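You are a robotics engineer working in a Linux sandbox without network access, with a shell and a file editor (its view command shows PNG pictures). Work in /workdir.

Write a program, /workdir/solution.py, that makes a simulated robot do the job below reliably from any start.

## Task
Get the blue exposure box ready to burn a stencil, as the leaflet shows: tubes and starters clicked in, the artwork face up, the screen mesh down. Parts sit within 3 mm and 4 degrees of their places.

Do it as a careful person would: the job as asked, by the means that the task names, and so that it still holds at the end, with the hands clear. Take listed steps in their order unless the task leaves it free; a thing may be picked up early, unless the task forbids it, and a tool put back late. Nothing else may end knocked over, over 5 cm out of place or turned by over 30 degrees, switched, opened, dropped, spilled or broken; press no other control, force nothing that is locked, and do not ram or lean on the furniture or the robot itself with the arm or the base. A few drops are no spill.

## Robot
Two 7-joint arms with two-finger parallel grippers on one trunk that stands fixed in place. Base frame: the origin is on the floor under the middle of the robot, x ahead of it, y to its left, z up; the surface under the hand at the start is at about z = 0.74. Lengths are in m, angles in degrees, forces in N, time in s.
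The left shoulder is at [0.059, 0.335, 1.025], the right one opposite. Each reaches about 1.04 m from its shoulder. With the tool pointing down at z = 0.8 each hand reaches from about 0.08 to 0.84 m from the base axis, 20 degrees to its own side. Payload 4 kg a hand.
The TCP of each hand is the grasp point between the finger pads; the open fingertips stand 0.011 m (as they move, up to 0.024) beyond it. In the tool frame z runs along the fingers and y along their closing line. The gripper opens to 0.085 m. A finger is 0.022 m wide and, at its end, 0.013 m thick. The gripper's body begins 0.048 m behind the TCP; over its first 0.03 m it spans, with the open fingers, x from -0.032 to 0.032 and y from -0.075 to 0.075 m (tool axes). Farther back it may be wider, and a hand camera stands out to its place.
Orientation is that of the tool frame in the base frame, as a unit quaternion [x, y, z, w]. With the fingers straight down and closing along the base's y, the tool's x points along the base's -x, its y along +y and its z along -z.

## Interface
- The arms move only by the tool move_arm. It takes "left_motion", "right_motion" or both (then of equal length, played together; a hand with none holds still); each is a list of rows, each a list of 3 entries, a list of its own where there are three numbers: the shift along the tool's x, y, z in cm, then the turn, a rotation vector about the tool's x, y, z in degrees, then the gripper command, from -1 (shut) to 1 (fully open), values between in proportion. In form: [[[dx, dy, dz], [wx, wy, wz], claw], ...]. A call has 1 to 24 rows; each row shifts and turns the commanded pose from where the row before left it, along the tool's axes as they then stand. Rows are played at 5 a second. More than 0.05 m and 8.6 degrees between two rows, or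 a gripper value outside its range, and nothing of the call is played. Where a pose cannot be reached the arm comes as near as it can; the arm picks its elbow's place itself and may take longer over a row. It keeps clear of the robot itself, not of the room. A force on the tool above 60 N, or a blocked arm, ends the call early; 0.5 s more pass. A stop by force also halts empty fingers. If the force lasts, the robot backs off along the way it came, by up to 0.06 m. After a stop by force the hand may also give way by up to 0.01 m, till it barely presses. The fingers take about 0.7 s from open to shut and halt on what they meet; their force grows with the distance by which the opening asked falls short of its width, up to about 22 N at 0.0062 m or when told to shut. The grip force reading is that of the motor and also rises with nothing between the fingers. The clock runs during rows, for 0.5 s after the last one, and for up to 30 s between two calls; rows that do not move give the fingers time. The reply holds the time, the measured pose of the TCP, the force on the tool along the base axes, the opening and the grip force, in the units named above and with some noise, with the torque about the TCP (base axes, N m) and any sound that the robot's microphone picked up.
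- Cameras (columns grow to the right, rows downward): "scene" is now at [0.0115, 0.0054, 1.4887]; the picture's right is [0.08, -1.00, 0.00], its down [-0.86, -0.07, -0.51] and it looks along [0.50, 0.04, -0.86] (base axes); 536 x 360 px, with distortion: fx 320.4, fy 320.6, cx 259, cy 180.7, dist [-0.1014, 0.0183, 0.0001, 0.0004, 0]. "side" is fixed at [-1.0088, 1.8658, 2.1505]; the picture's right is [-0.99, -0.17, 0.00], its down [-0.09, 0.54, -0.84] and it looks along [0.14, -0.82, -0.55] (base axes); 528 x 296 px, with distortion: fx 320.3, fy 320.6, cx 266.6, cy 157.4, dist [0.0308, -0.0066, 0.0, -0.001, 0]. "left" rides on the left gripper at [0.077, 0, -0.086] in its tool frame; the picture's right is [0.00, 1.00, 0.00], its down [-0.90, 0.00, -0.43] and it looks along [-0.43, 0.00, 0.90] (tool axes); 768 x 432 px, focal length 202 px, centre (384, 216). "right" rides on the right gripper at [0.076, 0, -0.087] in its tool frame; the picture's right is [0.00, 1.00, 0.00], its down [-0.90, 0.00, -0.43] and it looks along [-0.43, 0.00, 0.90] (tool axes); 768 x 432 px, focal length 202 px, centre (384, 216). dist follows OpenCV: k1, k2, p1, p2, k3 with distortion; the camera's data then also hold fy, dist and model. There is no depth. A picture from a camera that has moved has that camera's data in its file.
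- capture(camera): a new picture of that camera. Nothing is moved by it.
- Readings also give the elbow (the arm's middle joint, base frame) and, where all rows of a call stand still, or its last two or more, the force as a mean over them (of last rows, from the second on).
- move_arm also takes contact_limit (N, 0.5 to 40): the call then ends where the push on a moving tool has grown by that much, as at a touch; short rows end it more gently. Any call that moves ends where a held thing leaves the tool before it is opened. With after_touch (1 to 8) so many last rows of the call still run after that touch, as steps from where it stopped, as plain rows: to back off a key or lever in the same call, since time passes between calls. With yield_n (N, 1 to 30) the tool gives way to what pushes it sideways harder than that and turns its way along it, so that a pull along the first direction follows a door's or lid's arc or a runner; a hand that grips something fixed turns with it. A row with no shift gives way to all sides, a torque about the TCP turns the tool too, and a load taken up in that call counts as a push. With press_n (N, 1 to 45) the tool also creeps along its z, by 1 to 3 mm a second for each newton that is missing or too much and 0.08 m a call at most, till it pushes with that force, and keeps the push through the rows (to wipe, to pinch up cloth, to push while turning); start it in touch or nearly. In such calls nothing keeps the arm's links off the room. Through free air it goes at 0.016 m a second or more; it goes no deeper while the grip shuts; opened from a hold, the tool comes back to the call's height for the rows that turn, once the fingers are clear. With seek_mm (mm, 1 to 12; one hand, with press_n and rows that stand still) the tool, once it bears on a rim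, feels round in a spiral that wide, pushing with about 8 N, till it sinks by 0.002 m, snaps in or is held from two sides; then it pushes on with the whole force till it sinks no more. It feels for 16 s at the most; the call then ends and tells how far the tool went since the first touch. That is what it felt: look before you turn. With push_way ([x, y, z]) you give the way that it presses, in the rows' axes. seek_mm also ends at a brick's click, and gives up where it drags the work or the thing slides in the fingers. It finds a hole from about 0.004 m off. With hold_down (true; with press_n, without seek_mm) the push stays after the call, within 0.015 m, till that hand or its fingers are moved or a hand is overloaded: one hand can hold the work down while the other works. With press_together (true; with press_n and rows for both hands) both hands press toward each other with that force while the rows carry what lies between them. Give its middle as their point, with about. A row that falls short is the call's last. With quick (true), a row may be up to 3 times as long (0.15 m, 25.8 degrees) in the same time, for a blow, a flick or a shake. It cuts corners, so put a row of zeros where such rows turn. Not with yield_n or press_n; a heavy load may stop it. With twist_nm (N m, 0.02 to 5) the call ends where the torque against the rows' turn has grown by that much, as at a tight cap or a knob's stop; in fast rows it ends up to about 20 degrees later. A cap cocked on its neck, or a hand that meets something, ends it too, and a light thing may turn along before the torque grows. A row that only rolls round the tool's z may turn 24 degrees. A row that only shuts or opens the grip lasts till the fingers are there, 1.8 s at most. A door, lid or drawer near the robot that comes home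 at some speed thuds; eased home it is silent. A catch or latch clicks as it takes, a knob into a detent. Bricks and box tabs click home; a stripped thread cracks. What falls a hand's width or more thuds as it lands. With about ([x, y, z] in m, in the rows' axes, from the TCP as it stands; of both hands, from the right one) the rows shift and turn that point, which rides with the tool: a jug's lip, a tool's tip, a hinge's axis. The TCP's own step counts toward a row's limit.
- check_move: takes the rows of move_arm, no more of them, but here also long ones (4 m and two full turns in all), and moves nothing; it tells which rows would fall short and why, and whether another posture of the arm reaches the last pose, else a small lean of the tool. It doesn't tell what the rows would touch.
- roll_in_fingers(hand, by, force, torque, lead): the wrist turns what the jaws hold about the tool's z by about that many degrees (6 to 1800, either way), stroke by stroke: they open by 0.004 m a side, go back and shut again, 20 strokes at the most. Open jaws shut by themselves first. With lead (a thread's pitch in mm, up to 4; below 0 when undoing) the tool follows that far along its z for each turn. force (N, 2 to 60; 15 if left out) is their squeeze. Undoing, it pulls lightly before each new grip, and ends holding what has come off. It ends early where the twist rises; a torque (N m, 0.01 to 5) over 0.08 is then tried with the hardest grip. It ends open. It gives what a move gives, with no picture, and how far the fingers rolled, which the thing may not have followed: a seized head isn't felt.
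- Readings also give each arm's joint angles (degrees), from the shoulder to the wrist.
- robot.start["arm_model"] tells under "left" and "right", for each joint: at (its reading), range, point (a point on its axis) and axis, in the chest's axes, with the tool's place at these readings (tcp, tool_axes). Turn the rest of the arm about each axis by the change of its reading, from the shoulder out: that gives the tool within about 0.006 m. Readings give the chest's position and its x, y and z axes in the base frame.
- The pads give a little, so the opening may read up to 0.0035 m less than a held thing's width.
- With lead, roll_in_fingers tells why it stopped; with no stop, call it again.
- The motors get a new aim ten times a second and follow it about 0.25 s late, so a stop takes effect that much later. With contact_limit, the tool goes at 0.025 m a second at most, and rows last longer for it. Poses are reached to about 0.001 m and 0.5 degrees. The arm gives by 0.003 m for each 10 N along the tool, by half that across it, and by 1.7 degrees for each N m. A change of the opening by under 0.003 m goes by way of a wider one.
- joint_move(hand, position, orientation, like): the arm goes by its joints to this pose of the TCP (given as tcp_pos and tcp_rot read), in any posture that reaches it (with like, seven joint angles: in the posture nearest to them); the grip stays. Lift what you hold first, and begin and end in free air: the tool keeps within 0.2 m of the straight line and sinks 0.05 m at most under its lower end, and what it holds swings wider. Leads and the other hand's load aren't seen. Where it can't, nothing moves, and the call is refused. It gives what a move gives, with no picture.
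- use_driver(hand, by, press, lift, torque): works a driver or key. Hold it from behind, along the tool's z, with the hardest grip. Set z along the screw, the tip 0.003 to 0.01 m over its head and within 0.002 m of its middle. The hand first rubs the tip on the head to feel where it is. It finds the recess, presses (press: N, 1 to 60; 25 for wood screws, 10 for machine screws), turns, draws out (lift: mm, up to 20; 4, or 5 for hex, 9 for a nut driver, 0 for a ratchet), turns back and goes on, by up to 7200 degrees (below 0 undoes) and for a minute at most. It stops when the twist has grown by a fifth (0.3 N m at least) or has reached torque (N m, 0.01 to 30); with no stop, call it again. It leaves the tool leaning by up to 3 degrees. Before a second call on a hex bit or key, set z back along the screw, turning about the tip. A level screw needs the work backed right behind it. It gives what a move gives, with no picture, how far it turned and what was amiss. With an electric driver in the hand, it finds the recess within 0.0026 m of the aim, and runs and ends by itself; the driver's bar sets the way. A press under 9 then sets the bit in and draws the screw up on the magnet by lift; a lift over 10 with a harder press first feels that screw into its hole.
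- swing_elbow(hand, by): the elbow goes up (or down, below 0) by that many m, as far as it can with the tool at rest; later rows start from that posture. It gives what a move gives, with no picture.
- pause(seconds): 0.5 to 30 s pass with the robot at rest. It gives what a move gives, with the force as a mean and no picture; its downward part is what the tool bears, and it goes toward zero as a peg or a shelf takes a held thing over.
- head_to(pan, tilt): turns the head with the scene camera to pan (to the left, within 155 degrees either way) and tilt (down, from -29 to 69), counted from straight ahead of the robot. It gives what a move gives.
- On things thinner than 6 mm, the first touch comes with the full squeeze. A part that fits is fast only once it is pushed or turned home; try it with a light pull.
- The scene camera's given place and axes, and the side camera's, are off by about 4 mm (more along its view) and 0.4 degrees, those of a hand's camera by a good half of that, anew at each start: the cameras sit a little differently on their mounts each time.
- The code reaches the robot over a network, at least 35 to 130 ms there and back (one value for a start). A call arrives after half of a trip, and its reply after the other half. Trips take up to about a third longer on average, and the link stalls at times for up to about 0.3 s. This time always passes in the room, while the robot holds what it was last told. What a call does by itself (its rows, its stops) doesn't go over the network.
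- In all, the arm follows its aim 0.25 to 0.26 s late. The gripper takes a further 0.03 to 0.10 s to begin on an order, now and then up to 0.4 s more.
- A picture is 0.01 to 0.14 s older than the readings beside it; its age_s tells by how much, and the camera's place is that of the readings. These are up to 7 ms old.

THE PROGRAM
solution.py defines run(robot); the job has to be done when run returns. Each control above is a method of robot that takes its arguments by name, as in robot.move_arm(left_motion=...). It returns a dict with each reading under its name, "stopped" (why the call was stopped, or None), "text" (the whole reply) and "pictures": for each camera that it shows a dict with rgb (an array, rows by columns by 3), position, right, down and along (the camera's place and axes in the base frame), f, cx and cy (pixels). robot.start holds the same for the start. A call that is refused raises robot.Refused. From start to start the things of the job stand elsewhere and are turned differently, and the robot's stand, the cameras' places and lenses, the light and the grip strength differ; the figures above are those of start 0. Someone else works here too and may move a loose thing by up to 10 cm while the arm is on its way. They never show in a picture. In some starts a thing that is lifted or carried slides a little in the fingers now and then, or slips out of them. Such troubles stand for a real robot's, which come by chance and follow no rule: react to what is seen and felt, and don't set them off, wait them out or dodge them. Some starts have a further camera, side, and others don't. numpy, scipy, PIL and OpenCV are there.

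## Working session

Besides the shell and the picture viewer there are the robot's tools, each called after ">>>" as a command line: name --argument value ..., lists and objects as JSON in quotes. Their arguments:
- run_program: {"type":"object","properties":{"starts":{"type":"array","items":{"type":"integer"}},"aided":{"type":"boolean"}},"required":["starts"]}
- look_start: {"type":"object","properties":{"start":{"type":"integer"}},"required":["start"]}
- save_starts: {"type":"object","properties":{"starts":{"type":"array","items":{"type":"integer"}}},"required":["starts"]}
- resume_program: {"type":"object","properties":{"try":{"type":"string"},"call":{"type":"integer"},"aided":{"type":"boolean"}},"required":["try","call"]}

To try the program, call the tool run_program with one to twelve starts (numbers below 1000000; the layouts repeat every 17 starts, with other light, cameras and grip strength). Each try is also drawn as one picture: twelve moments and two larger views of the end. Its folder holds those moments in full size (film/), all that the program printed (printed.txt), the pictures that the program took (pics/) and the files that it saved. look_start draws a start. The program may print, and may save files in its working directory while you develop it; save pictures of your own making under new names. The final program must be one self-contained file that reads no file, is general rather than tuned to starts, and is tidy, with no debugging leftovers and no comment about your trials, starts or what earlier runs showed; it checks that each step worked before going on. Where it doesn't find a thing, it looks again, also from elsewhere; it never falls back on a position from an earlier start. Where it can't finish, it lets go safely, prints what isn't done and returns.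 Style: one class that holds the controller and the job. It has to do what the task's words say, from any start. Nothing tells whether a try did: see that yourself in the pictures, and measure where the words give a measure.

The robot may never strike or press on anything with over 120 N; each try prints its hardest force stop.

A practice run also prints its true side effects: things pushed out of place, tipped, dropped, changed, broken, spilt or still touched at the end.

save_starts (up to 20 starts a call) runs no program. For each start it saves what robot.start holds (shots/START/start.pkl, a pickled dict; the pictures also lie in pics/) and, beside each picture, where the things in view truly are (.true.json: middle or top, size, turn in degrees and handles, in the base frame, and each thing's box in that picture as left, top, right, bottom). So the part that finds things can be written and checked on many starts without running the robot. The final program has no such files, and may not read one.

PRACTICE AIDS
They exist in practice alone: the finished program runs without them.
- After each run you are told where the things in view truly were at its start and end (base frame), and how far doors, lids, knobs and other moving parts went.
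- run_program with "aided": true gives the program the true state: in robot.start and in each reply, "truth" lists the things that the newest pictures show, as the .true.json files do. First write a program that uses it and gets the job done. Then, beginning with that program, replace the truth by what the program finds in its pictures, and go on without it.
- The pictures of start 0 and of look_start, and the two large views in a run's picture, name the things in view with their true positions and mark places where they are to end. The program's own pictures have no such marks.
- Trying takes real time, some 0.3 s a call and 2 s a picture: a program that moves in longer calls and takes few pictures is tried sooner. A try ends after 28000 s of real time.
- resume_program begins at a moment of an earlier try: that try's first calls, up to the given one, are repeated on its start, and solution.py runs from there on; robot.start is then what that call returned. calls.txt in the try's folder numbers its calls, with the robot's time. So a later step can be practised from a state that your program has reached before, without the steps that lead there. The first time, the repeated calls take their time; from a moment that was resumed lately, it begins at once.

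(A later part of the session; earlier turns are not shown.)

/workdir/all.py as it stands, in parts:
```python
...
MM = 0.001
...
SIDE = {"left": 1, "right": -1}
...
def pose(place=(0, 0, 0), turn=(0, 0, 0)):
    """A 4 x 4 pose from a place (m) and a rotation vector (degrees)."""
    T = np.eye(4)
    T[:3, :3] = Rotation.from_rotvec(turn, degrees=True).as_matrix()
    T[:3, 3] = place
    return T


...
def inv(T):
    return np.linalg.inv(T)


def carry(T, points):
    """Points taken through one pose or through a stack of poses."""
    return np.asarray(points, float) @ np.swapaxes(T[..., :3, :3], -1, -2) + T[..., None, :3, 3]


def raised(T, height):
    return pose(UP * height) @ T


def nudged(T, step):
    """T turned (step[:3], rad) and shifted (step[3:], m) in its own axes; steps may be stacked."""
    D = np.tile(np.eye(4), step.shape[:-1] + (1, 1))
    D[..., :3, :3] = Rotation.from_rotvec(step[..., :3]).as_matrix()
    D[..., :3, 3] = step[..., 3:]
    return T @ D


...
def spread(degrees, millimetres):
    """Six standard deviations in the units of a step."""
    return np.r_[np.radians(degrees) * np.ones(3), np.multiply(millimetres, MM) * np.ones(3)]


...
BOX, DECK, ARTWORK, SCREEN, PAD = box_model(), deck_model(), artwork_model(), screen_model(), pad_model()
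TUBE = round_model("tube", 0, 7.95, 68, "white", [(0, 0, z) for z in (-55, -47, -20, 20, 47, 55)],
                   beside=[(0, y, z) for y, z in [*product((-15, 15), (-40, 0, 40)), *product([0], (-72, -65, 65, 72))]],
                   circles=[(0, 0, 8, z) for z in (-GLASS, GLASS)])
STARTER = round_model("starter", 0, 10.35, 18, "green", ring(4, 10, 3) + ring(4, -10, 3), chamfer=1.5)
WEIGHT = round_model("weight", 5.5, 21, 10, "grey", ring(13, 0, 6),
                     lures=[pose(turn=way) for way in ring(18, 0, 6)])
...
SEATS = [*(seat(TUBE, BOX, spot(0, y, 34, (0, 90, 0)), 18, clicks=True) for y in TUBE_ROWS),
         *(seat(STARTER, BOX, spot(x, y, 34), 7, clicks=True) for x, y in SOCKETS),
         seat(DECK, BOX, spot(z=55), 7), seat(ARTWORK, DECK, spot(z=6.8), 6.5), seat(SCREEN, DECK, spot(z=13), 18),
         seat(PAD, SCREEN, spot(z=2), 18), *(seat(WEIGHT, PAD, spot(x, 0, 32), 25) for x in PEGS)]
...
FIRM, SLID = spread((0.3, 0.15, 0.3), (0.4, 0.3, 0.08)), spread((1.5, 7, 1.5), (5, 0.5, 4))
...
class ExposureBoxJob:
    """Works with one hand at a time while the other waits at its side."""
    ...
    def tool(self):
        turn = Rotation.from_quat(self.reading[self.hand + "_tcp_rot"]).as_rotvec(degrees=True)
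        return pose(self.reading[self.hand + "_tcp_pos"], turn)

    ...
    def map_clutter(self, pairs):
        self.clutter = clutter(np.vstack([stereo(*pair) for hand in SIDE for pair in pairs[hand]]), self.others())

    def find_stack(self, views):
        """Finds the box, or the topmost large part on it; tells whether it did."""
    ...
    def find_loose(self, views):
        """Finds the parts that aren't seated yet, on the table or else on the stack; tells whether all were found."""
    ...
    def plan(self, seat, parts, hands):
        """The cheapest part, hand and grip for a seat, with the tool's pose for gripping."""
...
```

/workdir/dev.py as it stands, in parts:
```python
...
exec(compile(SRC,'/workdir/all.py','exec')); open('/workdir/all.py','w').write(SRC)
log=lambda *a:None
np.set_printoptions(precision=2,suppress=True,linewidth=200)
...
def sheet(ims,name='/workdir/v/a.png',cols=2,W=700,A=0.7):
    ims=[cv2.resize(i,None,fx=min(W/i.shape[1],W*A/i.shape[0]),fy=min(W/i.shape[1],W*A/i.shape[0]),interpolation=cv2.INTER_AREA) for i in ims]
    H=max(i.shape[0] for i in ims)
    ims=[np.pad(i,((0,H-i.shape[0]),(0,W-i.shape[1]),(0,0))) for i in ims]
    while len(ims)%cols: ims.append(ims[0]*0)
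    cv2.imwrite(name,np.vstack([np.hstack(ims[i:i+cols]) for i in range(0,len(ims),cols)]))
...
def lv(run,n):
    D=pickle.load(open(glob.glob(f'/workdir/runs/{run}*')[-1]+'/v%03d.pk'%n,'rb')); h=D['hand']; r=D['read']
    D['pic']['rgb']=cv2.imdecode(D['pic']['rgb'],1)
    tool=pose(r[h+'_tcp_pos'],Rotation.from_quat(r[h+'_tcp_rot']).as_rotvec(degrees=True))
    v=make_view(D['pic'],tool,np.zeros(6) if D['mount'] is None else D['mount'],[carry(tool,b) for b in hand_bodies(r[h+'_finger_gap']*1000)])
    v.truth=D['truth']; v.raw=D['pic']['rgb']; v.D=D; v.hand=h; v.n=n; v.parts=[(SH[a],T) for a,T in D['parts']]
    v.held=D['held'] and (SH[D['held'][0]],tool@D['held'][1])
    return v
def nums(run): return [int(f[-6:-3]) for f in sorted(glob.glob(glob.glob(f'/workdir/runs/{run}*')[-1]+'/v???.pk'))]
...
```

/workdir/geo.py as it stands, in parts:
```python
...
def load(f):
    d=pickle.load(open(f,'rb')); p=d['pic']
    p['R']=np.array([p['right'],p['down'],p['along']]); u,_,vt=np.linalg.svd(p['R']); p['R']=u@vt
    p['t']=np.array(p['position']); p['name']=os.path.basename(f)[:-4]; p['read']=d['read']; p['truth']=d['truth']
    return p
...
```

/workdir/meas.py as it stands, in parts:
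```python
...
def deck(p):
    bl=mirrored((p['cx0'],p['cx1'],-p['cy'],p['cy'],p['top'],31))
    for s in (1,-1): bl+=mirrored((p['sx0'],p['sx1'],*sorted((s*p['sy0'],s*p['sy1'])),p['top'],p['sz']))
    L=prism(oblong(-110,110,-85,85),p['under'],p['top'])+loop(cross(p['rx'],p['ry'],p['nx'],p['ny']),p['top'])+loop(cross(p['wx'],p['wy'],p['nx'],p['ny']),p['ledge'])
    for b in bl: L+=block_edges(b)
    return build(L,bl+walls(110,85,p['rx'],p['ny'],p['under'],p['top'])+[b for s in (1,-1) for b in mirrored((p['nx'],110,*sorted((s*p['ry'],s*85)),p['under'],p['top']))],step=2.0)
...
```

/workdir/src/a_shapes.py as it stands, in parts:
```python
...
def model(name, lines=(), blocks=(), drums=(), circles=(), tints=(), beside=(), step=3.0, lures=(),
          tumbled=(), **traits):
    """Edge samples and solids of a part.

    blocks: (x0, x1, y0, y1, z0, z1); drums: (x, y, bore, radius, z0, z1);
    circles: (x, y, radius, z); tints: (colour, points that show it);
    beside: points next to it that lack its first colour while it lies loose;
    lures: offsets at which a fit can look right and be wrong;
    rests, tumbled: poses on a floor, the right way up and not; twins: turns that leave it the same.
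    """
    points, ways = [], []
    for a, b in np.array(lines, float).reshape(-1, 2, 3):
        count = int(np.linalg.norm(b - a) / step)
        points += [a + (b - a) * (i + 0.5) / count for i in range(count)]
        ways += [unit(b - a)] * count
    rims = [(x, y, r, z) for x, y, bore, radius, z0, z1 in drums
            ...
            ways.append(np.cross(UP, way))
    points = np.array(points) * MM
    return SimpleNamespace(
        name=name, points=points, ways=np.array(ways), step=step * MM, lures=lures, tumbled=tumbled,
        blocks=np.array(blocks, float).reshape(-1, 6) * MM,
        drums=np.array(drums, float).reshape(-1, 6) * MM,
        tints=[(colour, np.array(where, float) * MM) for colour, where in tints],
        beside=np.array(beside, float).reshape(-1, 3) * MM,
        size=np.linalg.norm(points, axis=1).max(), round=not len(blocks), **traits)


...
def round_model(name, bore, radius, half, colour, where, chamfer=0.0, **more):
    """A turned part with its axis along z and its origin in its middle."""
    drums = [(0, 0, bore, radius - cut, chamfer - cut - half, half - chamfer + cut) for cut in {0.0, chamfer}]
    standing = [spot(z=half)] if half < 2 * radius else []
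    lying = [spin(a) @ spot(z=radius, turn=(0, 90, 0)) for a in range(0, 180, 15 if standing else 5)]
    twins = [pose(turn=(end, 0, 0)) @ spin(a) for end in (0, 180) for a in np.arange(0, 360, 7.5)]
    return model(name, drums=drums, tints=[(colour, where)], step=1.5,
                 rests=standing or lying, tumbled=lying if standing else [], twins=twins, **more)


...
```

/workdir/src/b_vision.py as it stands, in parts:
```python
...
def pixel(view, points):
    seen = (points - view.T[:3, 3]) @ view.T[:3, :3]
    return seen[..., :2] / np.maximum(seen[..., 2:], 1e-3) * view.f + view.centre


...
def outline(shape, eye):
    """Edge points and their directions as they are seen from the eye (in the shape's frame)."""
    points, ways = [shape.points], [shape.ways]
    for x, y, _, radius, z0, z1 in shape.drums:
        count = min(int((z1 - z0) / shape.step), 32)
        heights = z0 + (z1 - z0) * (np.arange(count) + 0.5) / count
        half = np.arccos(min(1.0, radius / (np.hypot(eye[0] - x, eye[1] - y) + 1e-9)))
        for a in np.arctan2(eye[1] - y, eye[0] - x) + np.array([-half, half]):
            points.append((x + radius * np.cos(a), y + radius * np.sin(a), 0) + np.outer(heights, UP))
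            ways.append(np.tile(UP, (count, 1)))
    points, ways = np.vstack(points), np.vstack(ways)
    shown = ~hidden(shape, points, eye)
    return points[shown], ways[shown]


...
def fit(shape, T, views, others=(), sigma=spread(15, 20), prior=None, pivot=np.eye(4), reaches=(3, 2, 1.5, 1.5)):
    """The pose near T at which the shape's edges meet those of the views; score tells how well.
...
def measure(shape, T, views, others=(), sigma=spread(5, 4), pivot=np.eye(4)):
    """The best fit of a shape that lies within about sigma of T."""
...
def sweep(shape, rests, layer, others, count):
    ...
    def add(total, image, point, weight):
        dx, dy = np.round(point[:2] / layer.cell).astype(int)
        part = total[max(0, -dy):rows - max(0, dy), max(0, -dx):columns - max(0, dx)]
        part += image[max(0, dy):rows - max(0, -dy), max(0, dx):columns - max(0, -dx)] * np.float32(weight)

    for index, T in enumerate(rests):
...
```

View /workdir/runs/014_start41/film.png

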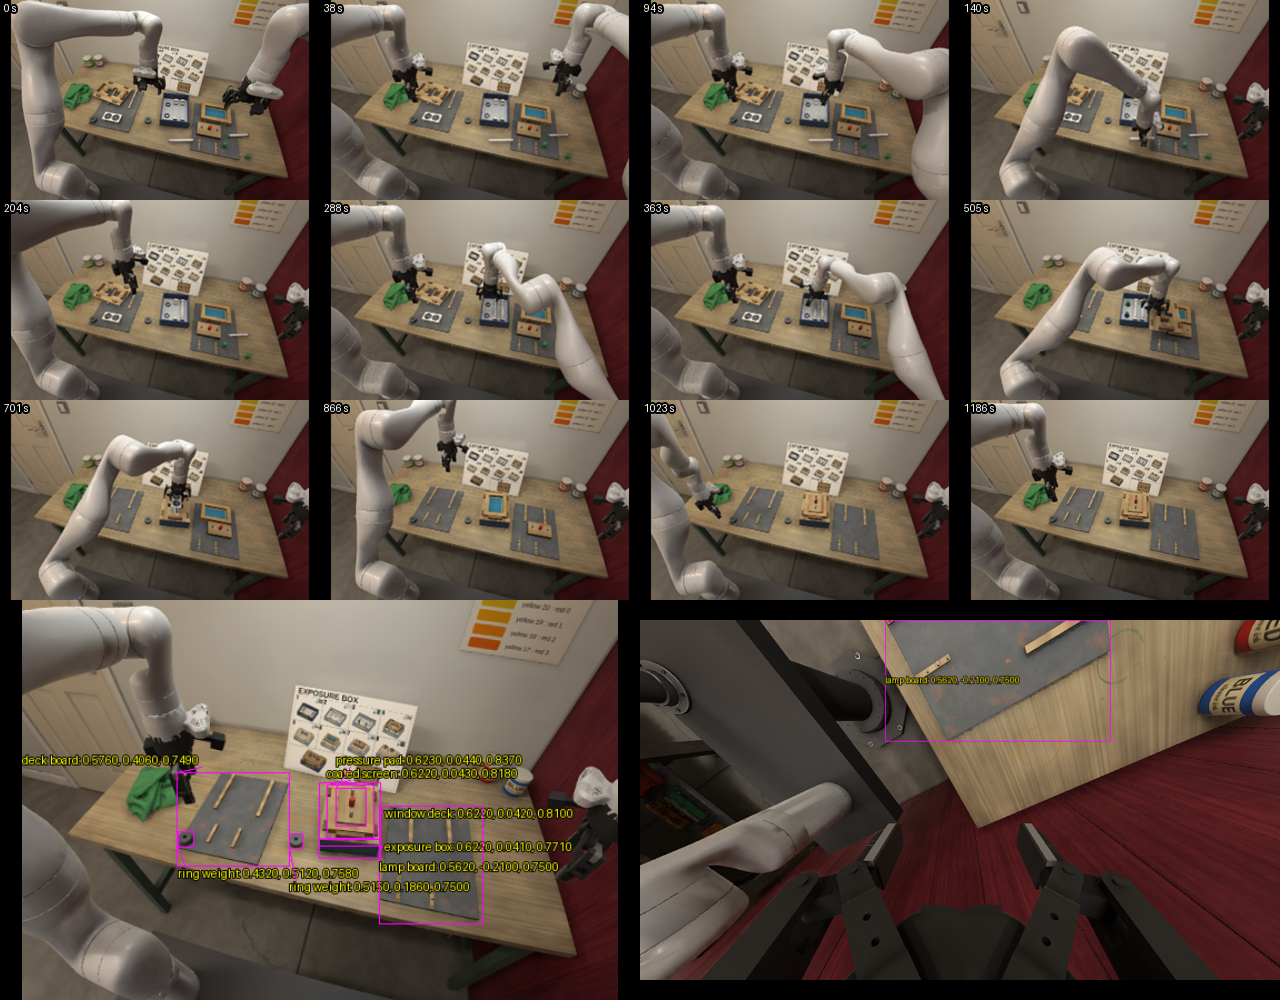

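```bash
cd /workdir && grep "confirm box" runs/014_start41/log.txt | tail -7; sed -n '/^164/,/^176/p' runs/014_start50/log.txt | grep held; sed -n '/^289 plan deck/,$p' runs/014_start50/log.txt | grep -v "  held" | cut -c1-130 | sed 's/stopped in row.*//' ; cat > q1.py <<'E'
from dev import *
ims=[]
for n in (283,298,311,420,463):
    v=lv('014_start41',n)
    sh=ARTWORK if n<400 else WEIGHT
    T=min((T for s,T in v.parts if s is sh),key=lambda T:np.linalg.norm(T[:3,3]-v.tool[:3,3]))
    uv=pixel(v,carry(T,sh.points)); lo=np.maximum(uv.min(0)-15,0).astype(int); hi=(uv.max(0)+15).astype(int)
    ims.append(cv2.resize(v.raw[lo[1]:hi[1],lo[0]:hi[0],::-1],None,fx=5,fy=5,interpolation=cv2.INTER_CUBIC))
sheet(ims,cols=3,W=520,A=0.9)
E
python q1.py
```

```text
213  confirm box 0.77 1448 [0.0 0.0 -0.0|-0.0 0.0 0.0] e(-0.6 0.7 0.0)
226  confirm box 0.45 273 [0.1 0.0 0.4|-0.7 4.0 2.2] e(0.5 -3.2 2.2)
245  confirm box 0.78 1333 [-0.1 0.3 -0.5|0.8 -3.9 -1.9] e(-0.9 0.5 0.3)
248  confirm box 0.76 1438 [0.1 0.0 -0.0|-0.0 0.0 0.1] e(-0.9 0.5 0.4)
260  confirm box 0.78 1356 [-0.2 -0.1 0.1|-0.1 -0.3 -0.2] e(-0.8 0.7 0.2)
263  confirm box 0.77 1351 [-0.0 0.0 -0.0|0.0 0.0 0.0] e(-0.8 0.7 0.2)
276  confirm box 0.43 262 [1.5 1.2 0.9|-0.5 0.6 1.4] e(-1.0 0.8 1.6)
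167   held 0.69 [0.2 0.2 0.0|-0.7 -0.4 -0.0] | 0.77 [-0.5 1.2 0.1|-0.2 -0.4 -0.8] 56 true-prior(1.1 0.8 -0.6) tilt 0
169   held 0.59 [-0.0 0.1 0.0|-0.0 -0.5 -0.0] | 0.77 [0.1 8.9 0.0|-5.9 -0.7 4.4] 54 true-prior(1.3 0.2 0.1) tilt 1
172   held 0.63 [0.0 -0.2 0.0|-0.2 -0.1 0.0] | 0.69 [0.1 -1.3 0.0|-0.2 -0.1 0.5] 53 true-prior(4.1 0.3 -5.5) tilt 9
176   held 0.62 [-0.0 -0.1 0.0|0.0 -0.0 -0.0] | 0.65 [-0.1 -3.6 0.1|-2.6 -0.1 4.1] 37 true-prior(3.9 1.2 -5.0) tilt 9
289 plan deck left 3.7 [ 0.   -0.07  0.02] gc 0.0 tilt 0 roll 59
296  confirm deck 0.82 1522 [-0.6 -0.0 0.0|-0.7 0.4 0.3] e(0.2 -1.0 0.7)
296 plan deck left 3.7 [ 0.   -0.07  0.02] gc 0.0 tilt 0 roll 59
298  confirm deck 0.79 2189 [0.0 -0.0 -0.0|0.0 -0.1 0.1] e(0.3 -1.0 0.8)
302  at grip False [0.2 -0.1 0.1|-0.3 -0.9 1.0]
304  gap 38.8
311  confirm box 0.82 877 [0.1 0.0 -0.2|1.4 0.7 0.1] e(0.6 -0.8 0.3)
314  confirm box 0.80 943 [0.0 -0.0 0.0|0.0 0.0 0.0] e(0.6 -0.8 0.3)
318  hover [0.2 0.5 -0.1|0.3 0.0 0.2] tilt 0 roll 100
319     > {'contact_limit': 4} 
319  down True False h 3.2 [0.4 -0.0 -0.1|0.1 0.8 -3.7]
320  in seat 3.6 mm 0.3 deg h 3.5
327  confirm box 0.85 837 [-0.0 0.1 0.0|-0.0 0.1 0.1] e(0.7 -0.8 0.5)
330  confirm box 0.83 885 [0.0 0.0 -0.0|-0.0 0.0 0.0] e(0.7 -0.8 0.5)
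334  hover [-0.0 -0.2 0.1|-0.2 0.7 1.2] tilt 1 roll 100
335     > {'contact_limit': 4} 
335  down True False h 1.8 [0.4 0.2 0.1|-0.1 -0.4 -2.2]
336  in seat 2.3 mm 0.4 deg h 2.2
343  confirm box 0.45 272 [-0.2 1.7 0.1|-0.2 0.2 1.9] e(0.8 -1.6 2.3)
343  confirm deck 0.77 1519 [-0.1 0.5 0.3|-0.1 -0.5 -2.6] e(0.6 0.2 0.6)
343 CHECK deck 2.6 mm 1.9 deg 07.3|-1.4 -0.4 -2.2] False
343 plan deck left 3.8 [ 0.   -0.07  0.02] gc 0.0 tilt 0 roll -80
348  confirm deck 0.78 1522 [0.1 -0.1 -0.0|0.7 -0.1 -0.2] e(0.9 0.8 0.4)
348 plan deck left 3.9 [ 0.   -0.07  0.02] gc 0.0 tilt 0 roll -80
350  confirm deck 0.77 2198 [-0.0 0.0 -0.0|-0.0 0.0 0.1] e(0.9 0.7 0.5)
354  at grip False [-0.0 -0.1 0.2|0.4 0.1 0.2]
355  gap 38.8
362  confirm box 0.87 862 [0.2 -1.7 -0.1|-0.0 -0.5 -1.8] e(0.5 -0.5 0.6)
365  confirm box 0.83 915 [-0.0 -0.0 -0.0|0.0 -0.0 -0.0] e(0.5 -0.5 0.5)
369  hover [0.2 0.0 0.4|-0.7 -0.3 -0.1] tilt 2 roll -81
370     > {'contact_limit': 4} 
370  down True False h 0.8 [-0.1 -0.0 -0.1|-0.5 -0.3 -0.8]
371  in seat 0.3 mm 0.5 deg h 0.3
378  confirm box 0.44 247 [-0.2 -1.7 0.0|0.5 0.5 1.9] e(1.2 -0.3 2.5)
378  confirm deck 0.77 1509 [-0.4 -0.3 0.1|-0.3 0.0 -0.7] e(0.4 0.4 0.6)
378 CHECK deck 2.7 mm 1.7 deg 107.3|1.1 -0.7 -2.4] False
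380 END real 2390 s, sim 986.9
```

View /workdir/v/a.png

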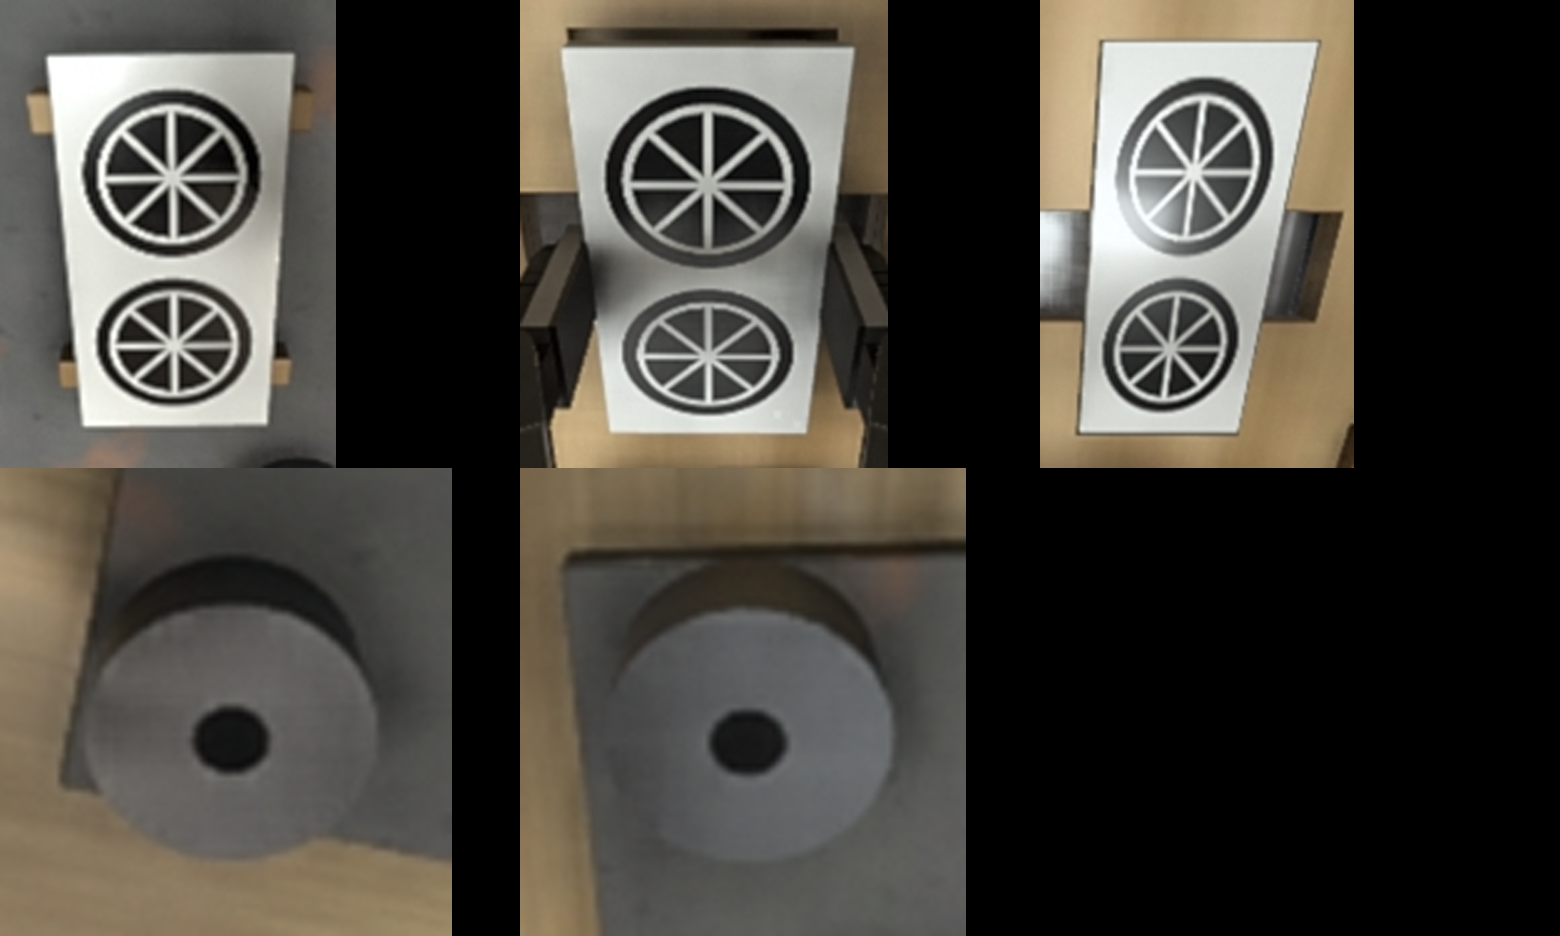

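```bash
cd /workdir && python - <<'E'
import pickle,glob
for n in ('w1_near','w1_lift','w1_held','w2_near','w2_lift','w2_held','deck_near','deck_lift','screen_near','screen_lift','pad_lift','art_lift'):
    D=pickle.load(open(f'runs/008_start0/{n}.pkl','rb'))
    r=D.get('read',D)
    for h in ('left','right'):
        if r[h+'_finger_gap']<0.08: print(n,h,r[h+'_tcp_pos'],r[h+'_contact_force'],r[h+'_finger_gap'],r[h+'_grasp_force'])
E
grep -n -i "w1\|w2\|weight" runs/008_start0/printed.txt | cut -c1-220 | head -20; grep "^319\|^335\|^370" runs/014_start50/log.txt | grep -o "F .*";  grep "^218\|^252\|^268" runs/014_start41/log.txt | grep -o "F .*"; python - <<'E'
import pickle
for n in (206,327,393):
    r=pickle.load(open('/workdir/runs/014_start41/v%03d.pk'%n,'rb'))['read']; print({k:v for k,v in r.items() if 'force' in k or 'torque' in k})
E
```

```text
67:   TRUTH {'name': 'ring weight', 'centre': [0.411, 0.533, 0.758], 'size': [0.042, 0.042, 0.02], 'yaw': 10.0, 'tilt': 0, 'foot_top_z': [0.748, 0.768]}
68:   TRUTH {'name': 'ring weight', 'centre': [0.692, 0.186, 0.942], 'size': [0.042, 0.042, 0.02], 'yaw': 12.0, 'tilt': 0, 'foot_top_z': [0.932, 0.952]}
70:   TRUTH {'name': 'ring weight', 'centre': [0.411, 0.533, 0.758], 'size': [0.042, 0.042, 0.02], 'yaw': 10.0, 'tilt': 0, 'foot_top_z': [0.748, 0.768]}
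71:   TRUTH {'name': 'ring weight', 'centre': [0.468, 0.1, 0.877], 'size': [0.042, 0.042, 0.02], 'yaw': 12.0, 'tilt': 0, 'foot_top_z': [0.867, 0.887]}
77:   TRUTH {'name': 'ring weight', 'centre': [0.411, 0.533, 0.758], 'size': [0.042, 0.042, 0.02], 'yaw': 10.0, 'tilt': 0, 'foot_top_z': [0.748, 0.768]}
78:   TRUTH {'name': 'ring weight', 'centre': [0.469, 0.1, 0.82], 'size': [0.042, 0.042, 0.02], 'yaw': 15.0, 'tilt': 0, 'foot_top_z': [0.81, 0.83]}
84:   TRUTH {'name': 'ring weight', 'centre': [0.413, 0.536, 0.946], 'size': [0.042, 0.042, 0.02], 'yaw': 10.0, 'tilt': 0, 'foot_top_z': [0.936, 0.956]}
85:   TRUTH {'name': 'ring weight', 'centre': [0.469, 0.1, 0.82], 'size': [0.042, 0.042, 0.02], 'yaw': 15.0, 'tilt': 0, 'foot_top_z': [0.81, 0.83]}
87:   TRUTH {'name': 'ring weight', 'centre': [0.47, 0.016, 0.876], 'size': [0.042, 0.042, 0.02], 'yaw': 10.0, 'tilt': 0, 'foot_top_z': [0.866, 0.887]}
88:   TRUTH {'name': 'ring weight', 'centre': [0.469, 0.1, 0.82], 'size': [0.042, 0.042, 0.02], 'yaw': 15.0, 'tilt': 0, 'foot_top_z': [0.81, 0.83]}
94:   TRUTH {'name': 'ring weight', 'centre': [0.47, 0.017, 0.82], 'size': [0.042, 0.042, 0.02], 'yaw': 12.0, 'tilt': 0, 'foot_top_z': [0.81, 0.83]}
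95:   TRUTH {'name': 'ring weight', 'centre': [0.469, 0.1, 0.82], 'size': [0.042, 0.042, 0.02], 'yaw': 15.0, 'tilt': 0, 'foot_top_z': [0.81, 0.83]}
F [-0.7, 0.8, -2.4]
F [0.6, 0.1, -3.2]
F [0.1, -0.2, -0.6]
F [-0.7, 0.8, -2.4]
F [-1.0, -0.5, -2.5]
F [-1.0, 0.6, -1.4]
{'left_contact_force': [0.3, -0.3, -2.2], 'left_torque': [0.15, 0.03, -0.03], 'left_grasp_force': 35.0, 'right_contact_force': [-0.8, 0.5, -1.2], 'right_torque': [-0.01, 0.02, -0.04], 'right_grasp_force': 0.0}
{'left_contact_force': [0.3, 0.1, 0.1], 'left_torque': [0.0, -0.01, 0.0], 'left_grasp_force': 0.1, 'right_contact_force': [0.2, 0.2, -1.6], 'right_torque': [-0.07, -0.01, 0.03], 'right_grasp_force': 36.0}
{'left_contact_force': [-0.2, 0.5, 0.9], 'left_torque': [0.0, 0.03, 0.01], 'left_grasp_force': 0.1, 'right_contact_force': [0.2, 0.4, -1.8], 'right_torque': [0.0, -0.01, -0.01], 'right_grasp_force': 35.8}Traceback (most recent call last):
  File "<stdin>", line 6, in <module>
KeyError: 'left_finger_gap'
```

```bash
cd /workdir && cat > prof.py <<'E'
import os; os.environ['OMP_NUM_THREADS']='1'; os.environ['OPENBLAS_NUM_THREADS']='1'
from dev import *
import cProfile,pstats,resource
cv2.setNumThreads(1)
ERR=lambda *a:''
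run='014_start41'
ns=nums(run)[:12]
S=pickle.load(open(sorted(glob.glob(f'runs/{run}/s*.pk'))[0],'rb'))
t=time.time()
vs=[lv(run,n) for n in ns]
for v in vs: v.T=nudged(v.given,S['mounts'][v.hand])
print('views',time.time()-t, resource.getrusage(0).ru_maxrss/1e3)
job=ExposureBoxJob(SimpleNamespace(start={}))
pr=cProfile.Profile(); pr.enable()
job.find_stack(vs[::2]); print(time.time()-t,resource.getrusage(0).ru_maxrss/1e3)
job.find_loose(vs[::2]); print(time.time()-t,resource.getrusage(0).ru_maxrss/1e3)
job.map_clutter({'left':[vs[0:2],vs[2:4],vs[4:6]],'right':[vs[6:8],vs[8:10],vs[10:12]]}); print(time.time()-t,resource.getrusage(0).ru_maxrss/1e3)
p=job.plan(SEATS[0],[p for p in job.loose if p.shape is TUBE],SIDE); print(time.time()-t)
p=job.plan(SEATS[2],[p for p in job.loose if p.shape is STARTER],SIDE); print(time.time()-t)
p=job.plan(SEATS[4],[p for p in job.loose if p.shape is DECK],SIDE); print(time.time()-t)
pr.disable(); pstats.Stats(pr).sort_stats('tottime').print_stats(14)
E
python prof.py | cut -c1-150
```

```text
views 0.6896660327911377 263.864Traceback (most recent call last):
  File "/workdir/prof.py", line 15, in <module>
    job.find_stack(vs[::2]); print(time.time()-t,resource.getrusage(0).ru_maxrss/1e3)
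    ~~~~~~~~~~~~~~^^^^^^^^^
  File "/workdir/all.py", line 1064, in find_stack
    log('stack', shape.name, '%.2f' % found.score, ERR(shape, found.T))  #DEV
                                                   ^^^
NameError: name 'ERR' is not defined. Did you mean: 'err'?
```

```bash
cd /workdir && sed -i 's/^log=lambda \*a:None/log=lambda *a:None; ERR=lambda *a:""; keep=dump=log/' dev.py && python prof.py | cut -c1-150
```

```text
views 0.3835411071777344 264.328
11.085661888122559 318.156
52.75774335861206 396.376
54.65589952468872 408.392
65.5258629322052
70.69010758399963
71.09724259376526
         9137189 function calls (9118813 primitive calls) in 70.713 seconds

   Ordered by: internal time
   List reduced from 353 to 14 due to restriction <14>

   ncalls  tottime  percall  cumtime  percall filename:lineno(function)
    72672   12.175    0.000   13.218    0.000 /workdir/all.py:522(add)
   326754   11.703    0.000   11.703    0.000 {method 'reduce' of 'numpy.ufunc' objects}
    33208    5.021    0.000    5.021    0.000 /workdir/all.py:269(pixel)
    51262    3.328    0.000    3.682    0.000 /workdir/all.py:56(carry)
     5425    2.545    0.000    7.647    0.001 /workdir/all.py:306(hidden)
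    38952    2.037    0.000    9.504    0.000 /workdir/all.py:497(layer)
    12373    1.965    0.000    1.965    0.000 {remap}
    10717    1.766    0.000    3.670    0.000 /workdir/all.py:616(distance)
     1017    1.356    0.001    9.930    0.010 /workdir/all.py:1117(cost)
     2228    1.064    0.000    2.221    0.001 /workdir/all.py:359(match)
        8    0.860    0.108   26.808    3.351 /workdir/all.py:517(sweep)
```

```bash
cd /workdir
cat > q4.py <<'E'
import os; os.environ['OMP_NUM_THREADS']='1'; os.environ['OPENBLAS_NUM_THREADS']='1'
from dev import *
FIRM=spread((0.3, 0.15, 0.3), (0.4, 0.3, 0.08)); SUNK=spread((0.3,0.15,0.3),(0.15,0.3,6)); SLID=spread((1.5, 7, 1.5), (5, 0.5, 5))
rows=[]
for run in sorted(glob.glob('runs/01[34]_start*')):
    run=os.path.basename(run); first=None; cnt=0
    for n in nums(run):
        D=pickle.load(open(f'runs/{run}/v%03d.pk'%n,'rb'))
        if not D['held'] or D['held'][0]!='starter': continue
        v=lv(run,n); ts=[t for t in v.truth if 'starter' in t['name']]
        t=min(ts,key=lambda t:np.linalg.norm(t['centre']-v.tool[:3,3]))
        if t['tilt']>1 or np.linalg.norm(t['centre']-v.tool[:3,3])>0.04: continue
        cnt+=1
        if cnt>6: break
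        T0=pose(t['centre']); oth=[p for p in v.parts[:D['nstack']]]
        for dz in (0,4,8):
            T=raised(T0,dz*MM); piv=inv(T)@v.tool
            fs=[measure(STARTER,T,[v],oth,s,piv) for s in (FIRM,SUNK,SLID)]
            rows.append([dz,fs[0].count]+[f.score for f in fs]+[np.linalg.norm(f.T[:3,3]-T0[:3,3])/MM for f in fs])
R=np.array(rows)
for dz in (0,4,8):
    r=R[R[:,0]==dz]; print('dz',dz,len(r))
    for name,x in (('count',r[:,1]),('firm',r[:,2]),('sunk-firm',r[:,3]-r[:,2]),('slid-best',r[:,4]-r[:,2:4].max(1)),('e firm',r[:,5]),('e sunk',r[:,6]),('e slid',r[:,7])): print('  ',name,np.percentile(x,(0,10,50,90,100)))
E
python q4.py
```

```text
dz 0 34
   count [40.  51.3 55.  57.  58. ]
   firm [0.48 0.59 0.67 0.75 0.79]
   sunk-firm [-0.16 -0.08  0.    0.07  0.13]
   slid-best [-0.02 -0.    0.03  0.09  0.12]
   e firm [0.12 0.71 1.18 1.95 2.71]
   e sunk [0.15 0.63 1.47 2.08 4.4 ]
   e slid [ 0.49  0.92  1.71  6.24 10.02]
dz 4 34
   count [40.  51.  53.  54.7 57. ]
   firm [0.22 0.33 0.43 0.58 0.67]
   sunk-firm [-0.1  -0.04  0.25  0.35  0.43]
   slid-best [-0.16 -0.05  0.05  0.12  0.19]
   e firm [3.91 4.02 4.25 4.6  4.87]
   e sunk [0.15 0.66 1.5  3.62 6.  ]
   e slid [ 1.71  2.41  5.68  8.43 20.93]
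dz 8 34
   count [49.  49.3 52.5 54.7 57. ]
   firm [0.06 0.14 0.27 0.44 0.47]
   sunk-firm [-0.05  0.03  0.43  0.55  0.67]
   slid-best [-0.38 -0.04  0.05  0.15  0.27]
   e firm [7.84 7.99 8.02 8.19 8.47]
   e sunk [0.14 0.67 1.49 5.12 8.32]
   e slid [ 1.7   3.73  5.75  8.96 20.94]
```

```bash
cd /workdir && python - <<'E'
p='src/b_vision.py'; s=open(p).read()
s=s.replace('''    points, ways = [shape.points], [shape.ways]
    for x, y, _, radius, z0, z1 in shape.drums:
''','''    toward = eye - shape.points
    faint = ((shape.points * toward)[:, :2].sum(1) > 0) & (shape.points[:, 2] * toward[:, 2] > 0) & shape.blunt
    points, ways = [shape.points[~faint]], [shape.ways[~faint]]
    for x, y, _, radius, z0, z1 in shape.drums:
''')
s=s.replace('''        part = total[max(0, -dy):rows - max(0, dy), max(0, -dx):columns - max(0, dx)]
        part += image[max(0, dy):rows - max(0, -dy), max(0, dx):columns - max(0, -dx)] * np.float32(weight)
''','''        part = total[max(0, -dy):rows - max(0, dy), max(0, -dx):columns - max(0, dx)]
        cv2.scaleAdd(image[max(0, dy):rows - max(0, -dy), max(0, dx):columns - max(0, -dx)], weight, part, part)
''')
open(p,'w').write(s)
p='src/a_shapes.py'; s=open(p).read()
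s=s.replace('''          tumbled=(), **traits):''','''          tumbled=(), chamfer=0.0, **traits):''')
s=s.replace('''    lures: offsets at which''','''    chamfer: how far the rims are cut back, which leaves blunt edges that show only in outline;
    lures: offsets at which''')
s=s.replace('''        size=np.linalg.norm(points, axis=1).max(),''','''        blunt=np.abs(np.abs(points[:, 2]) - points[:, 2].max() + chamfer * MM) < 0.1 * chamfer * MM,
        size=np.linalg.norm(points, axis=1).max(),''')
s=s.replace('''tints=[(colour, where)], step=1.5,''','''tints=[(colour, where)], step=1.5, chamfer=chamfer,''')
open(p,'w').write(s)
s=open('q4.py').read()
s=s.replace("fs=[measure(STARTER,T,[v],oth,s,piv) for s in (FIRM,SUNK,SLID)]","fs=[measure(STARTER,T,[v],oth,FIRM,piv),max((fit(STARTER,raised(T,-d*MM),[v],oth,spread(0.3,(0.3,0.6,1.5)),None,piv) for d in np.arange(2.5,15,2.5)),key=lambda f:f.score),measure(STARTER,T,[v],oth,SLID,piv)]")
open('q4.py','w').write(s)
E
python q4.py; python prof.py | head -7
```

```text
dz 0 34
   count [31.  42.3 46.  48.  49. ]
   firm [0.55 0.7  0.79 0.89 0.95]
   sunk-firm [-0.78 -0.68 -0.07  0.06  0.12]
   slid-best [-0.01  0.01  0.05  0.1   0.16]
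   e firm [0.12 0.71 1.2  1.96 2.69]
   e sunk [ 0.1   0.51  1.41  8.87 14.27]
   e slid [0.26 0.92 1.54 2.76 7.25]
dz 4 34
   count [31.  41.6 45.  46.  48. ]
   firm [0.37 0.41 0.52 0.64 0.79]
   sunk-firm [-0.2  -0.02  0.29  0.42  0.49]
   slid-best [-0.19 -0.04  0.05  0.12  0.2 ]
   e firm [3.89 4.08 4.32 4.6  4.87]
   e sunk [0.1  0.67 1.38 2.02 3.51]
   e slid [ 0.88  1.01  1.6   5.95 23.44]
dz 8 34
   count [40. 42. 44. 46. 48.]
   firm [0.05 0.16 0.26 0.44 0.5 ]
   sunk-firm [0.   0.18 0.54 0.69 0.82]
   slid-best [-0.37 -0.06  0.04  0.18  0.24]
   e firm [7.81 7.99 8.01 8.22 8.47]
   e sunk [0.29 0.61 1.49 2.4  5.51]
   e slid [ 0.86  1.03  1.62  8.28 23.49]
views 0.42557311058044434 263.928
9.237705707550049 318.08
53.38831377029419 394.22
55.190675258636475 402.476
66.33716225624084
70.04553127288818
70.44846057891846
```

```bash
cd /workdir && for sh in box tube starter deck artwork screen pad weight; do echo -n "$sh: "; cat runs/01[234]*/log.txt | grep "confirm $sh" | awk '{print $4}' | sort -n | awk '{a[NR]=$1} END{print NR, a[1],a[2],a[3],a[4],a[int(NR*0.1)+1],a[int(NR/2)+1],a[NR]}'; done; grep -h "CHECK tube" runs/01[34]*/log.txt | awk '{printf "%s/%s/%s ", $4,$6,$(NF-1)}'; echo; grep -h "confirm tube" runs/01[34]*/log.txt | sort -k4 -n | head -8
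```

```text
box: 184 0.43 0.44 0.45 0.45 0.77 0.81 0.88
tube: 57 0.25 0.49 0.53 0.54 0.54 0.63 0.78
starter: 43 0.43 0.49 0.50 0.57 0.58 0.72 0.84
deck: 18 0.68 0.73 0.76 0.77 0.73 0.77 0.82
artwork: 3 0.94 0.94 0.95  0.94 0.94 0.95
screen: 6 0.81 0.82 0.88 0.90 0.81 0.90 0.96
pad: 4 0.08 0.68 0.78 0.79 0.08 0.78 0.79
weight: 4 0.82 0.84 0.85 0.86 0.82 0.85 0.86
0.7/1.1/-0.6] 2.3/3.4/-1.9] 0.4/1.0/-0.1] 1.0/0.1/-0.8] 0.9/1.3/0.8] 0.5/0.3/-0.5] 0.9/1.1/0.9] 0.4/1.2/-0.3] 1.7/0.9/1.7] 0.6/0.5/-0.3] 1.5/1.0/1.4] 0.9/0.4/-0.8] 0.3/0.8/-0.2] 0.2/0.9/-0.1] 0.2/0.7/0.2] 0.3/0.6/-0.0] 0.2/0.9/-0.1] 1.6/2.1/1.6] 
101  confirm tube 0.25 302 [-0.3 -1.4 0.8|-1.1 -1.5 -9.7] e(-10.4 1.8 10.0)
116  confirm tube 0.49 304 [0.2 0.4 0.0|1.2 -0.6 -0.5] e(0.3 -0.3 -0.4)
 82  confirm tube 0.53 304 [0.2 -0.7 0.1|-0.1 -0.1 0.3] e(0.7 0.7 0.3)
 86  confirm tube 0.54 304 [-0.1 0.6 0.2|0.6 -0.3 -0.3] e(1.5 0.6 1.1)
 87  confirm tube 0.54 305 [-0.2 0.0 -0.1|0.9 0.5 -0.0] e(0.1 0.1 0.6)
132  confirm tube 0.54 282 [0.6 -3.6 0.3|3.1 1.0 0.6] e(1.4 -2.5 -1.5)
 97  confirm tube 0.55 412 [0.0 -0.2 -0.0|0.1 0.0 0.0] e(1.0 -0.3 0.3)
 56  confirm tube 0.56 457 [-0.1 -0.1 0.1|0.2 -0.0 0.2] e(-0.0 0.7 -0.9)
```

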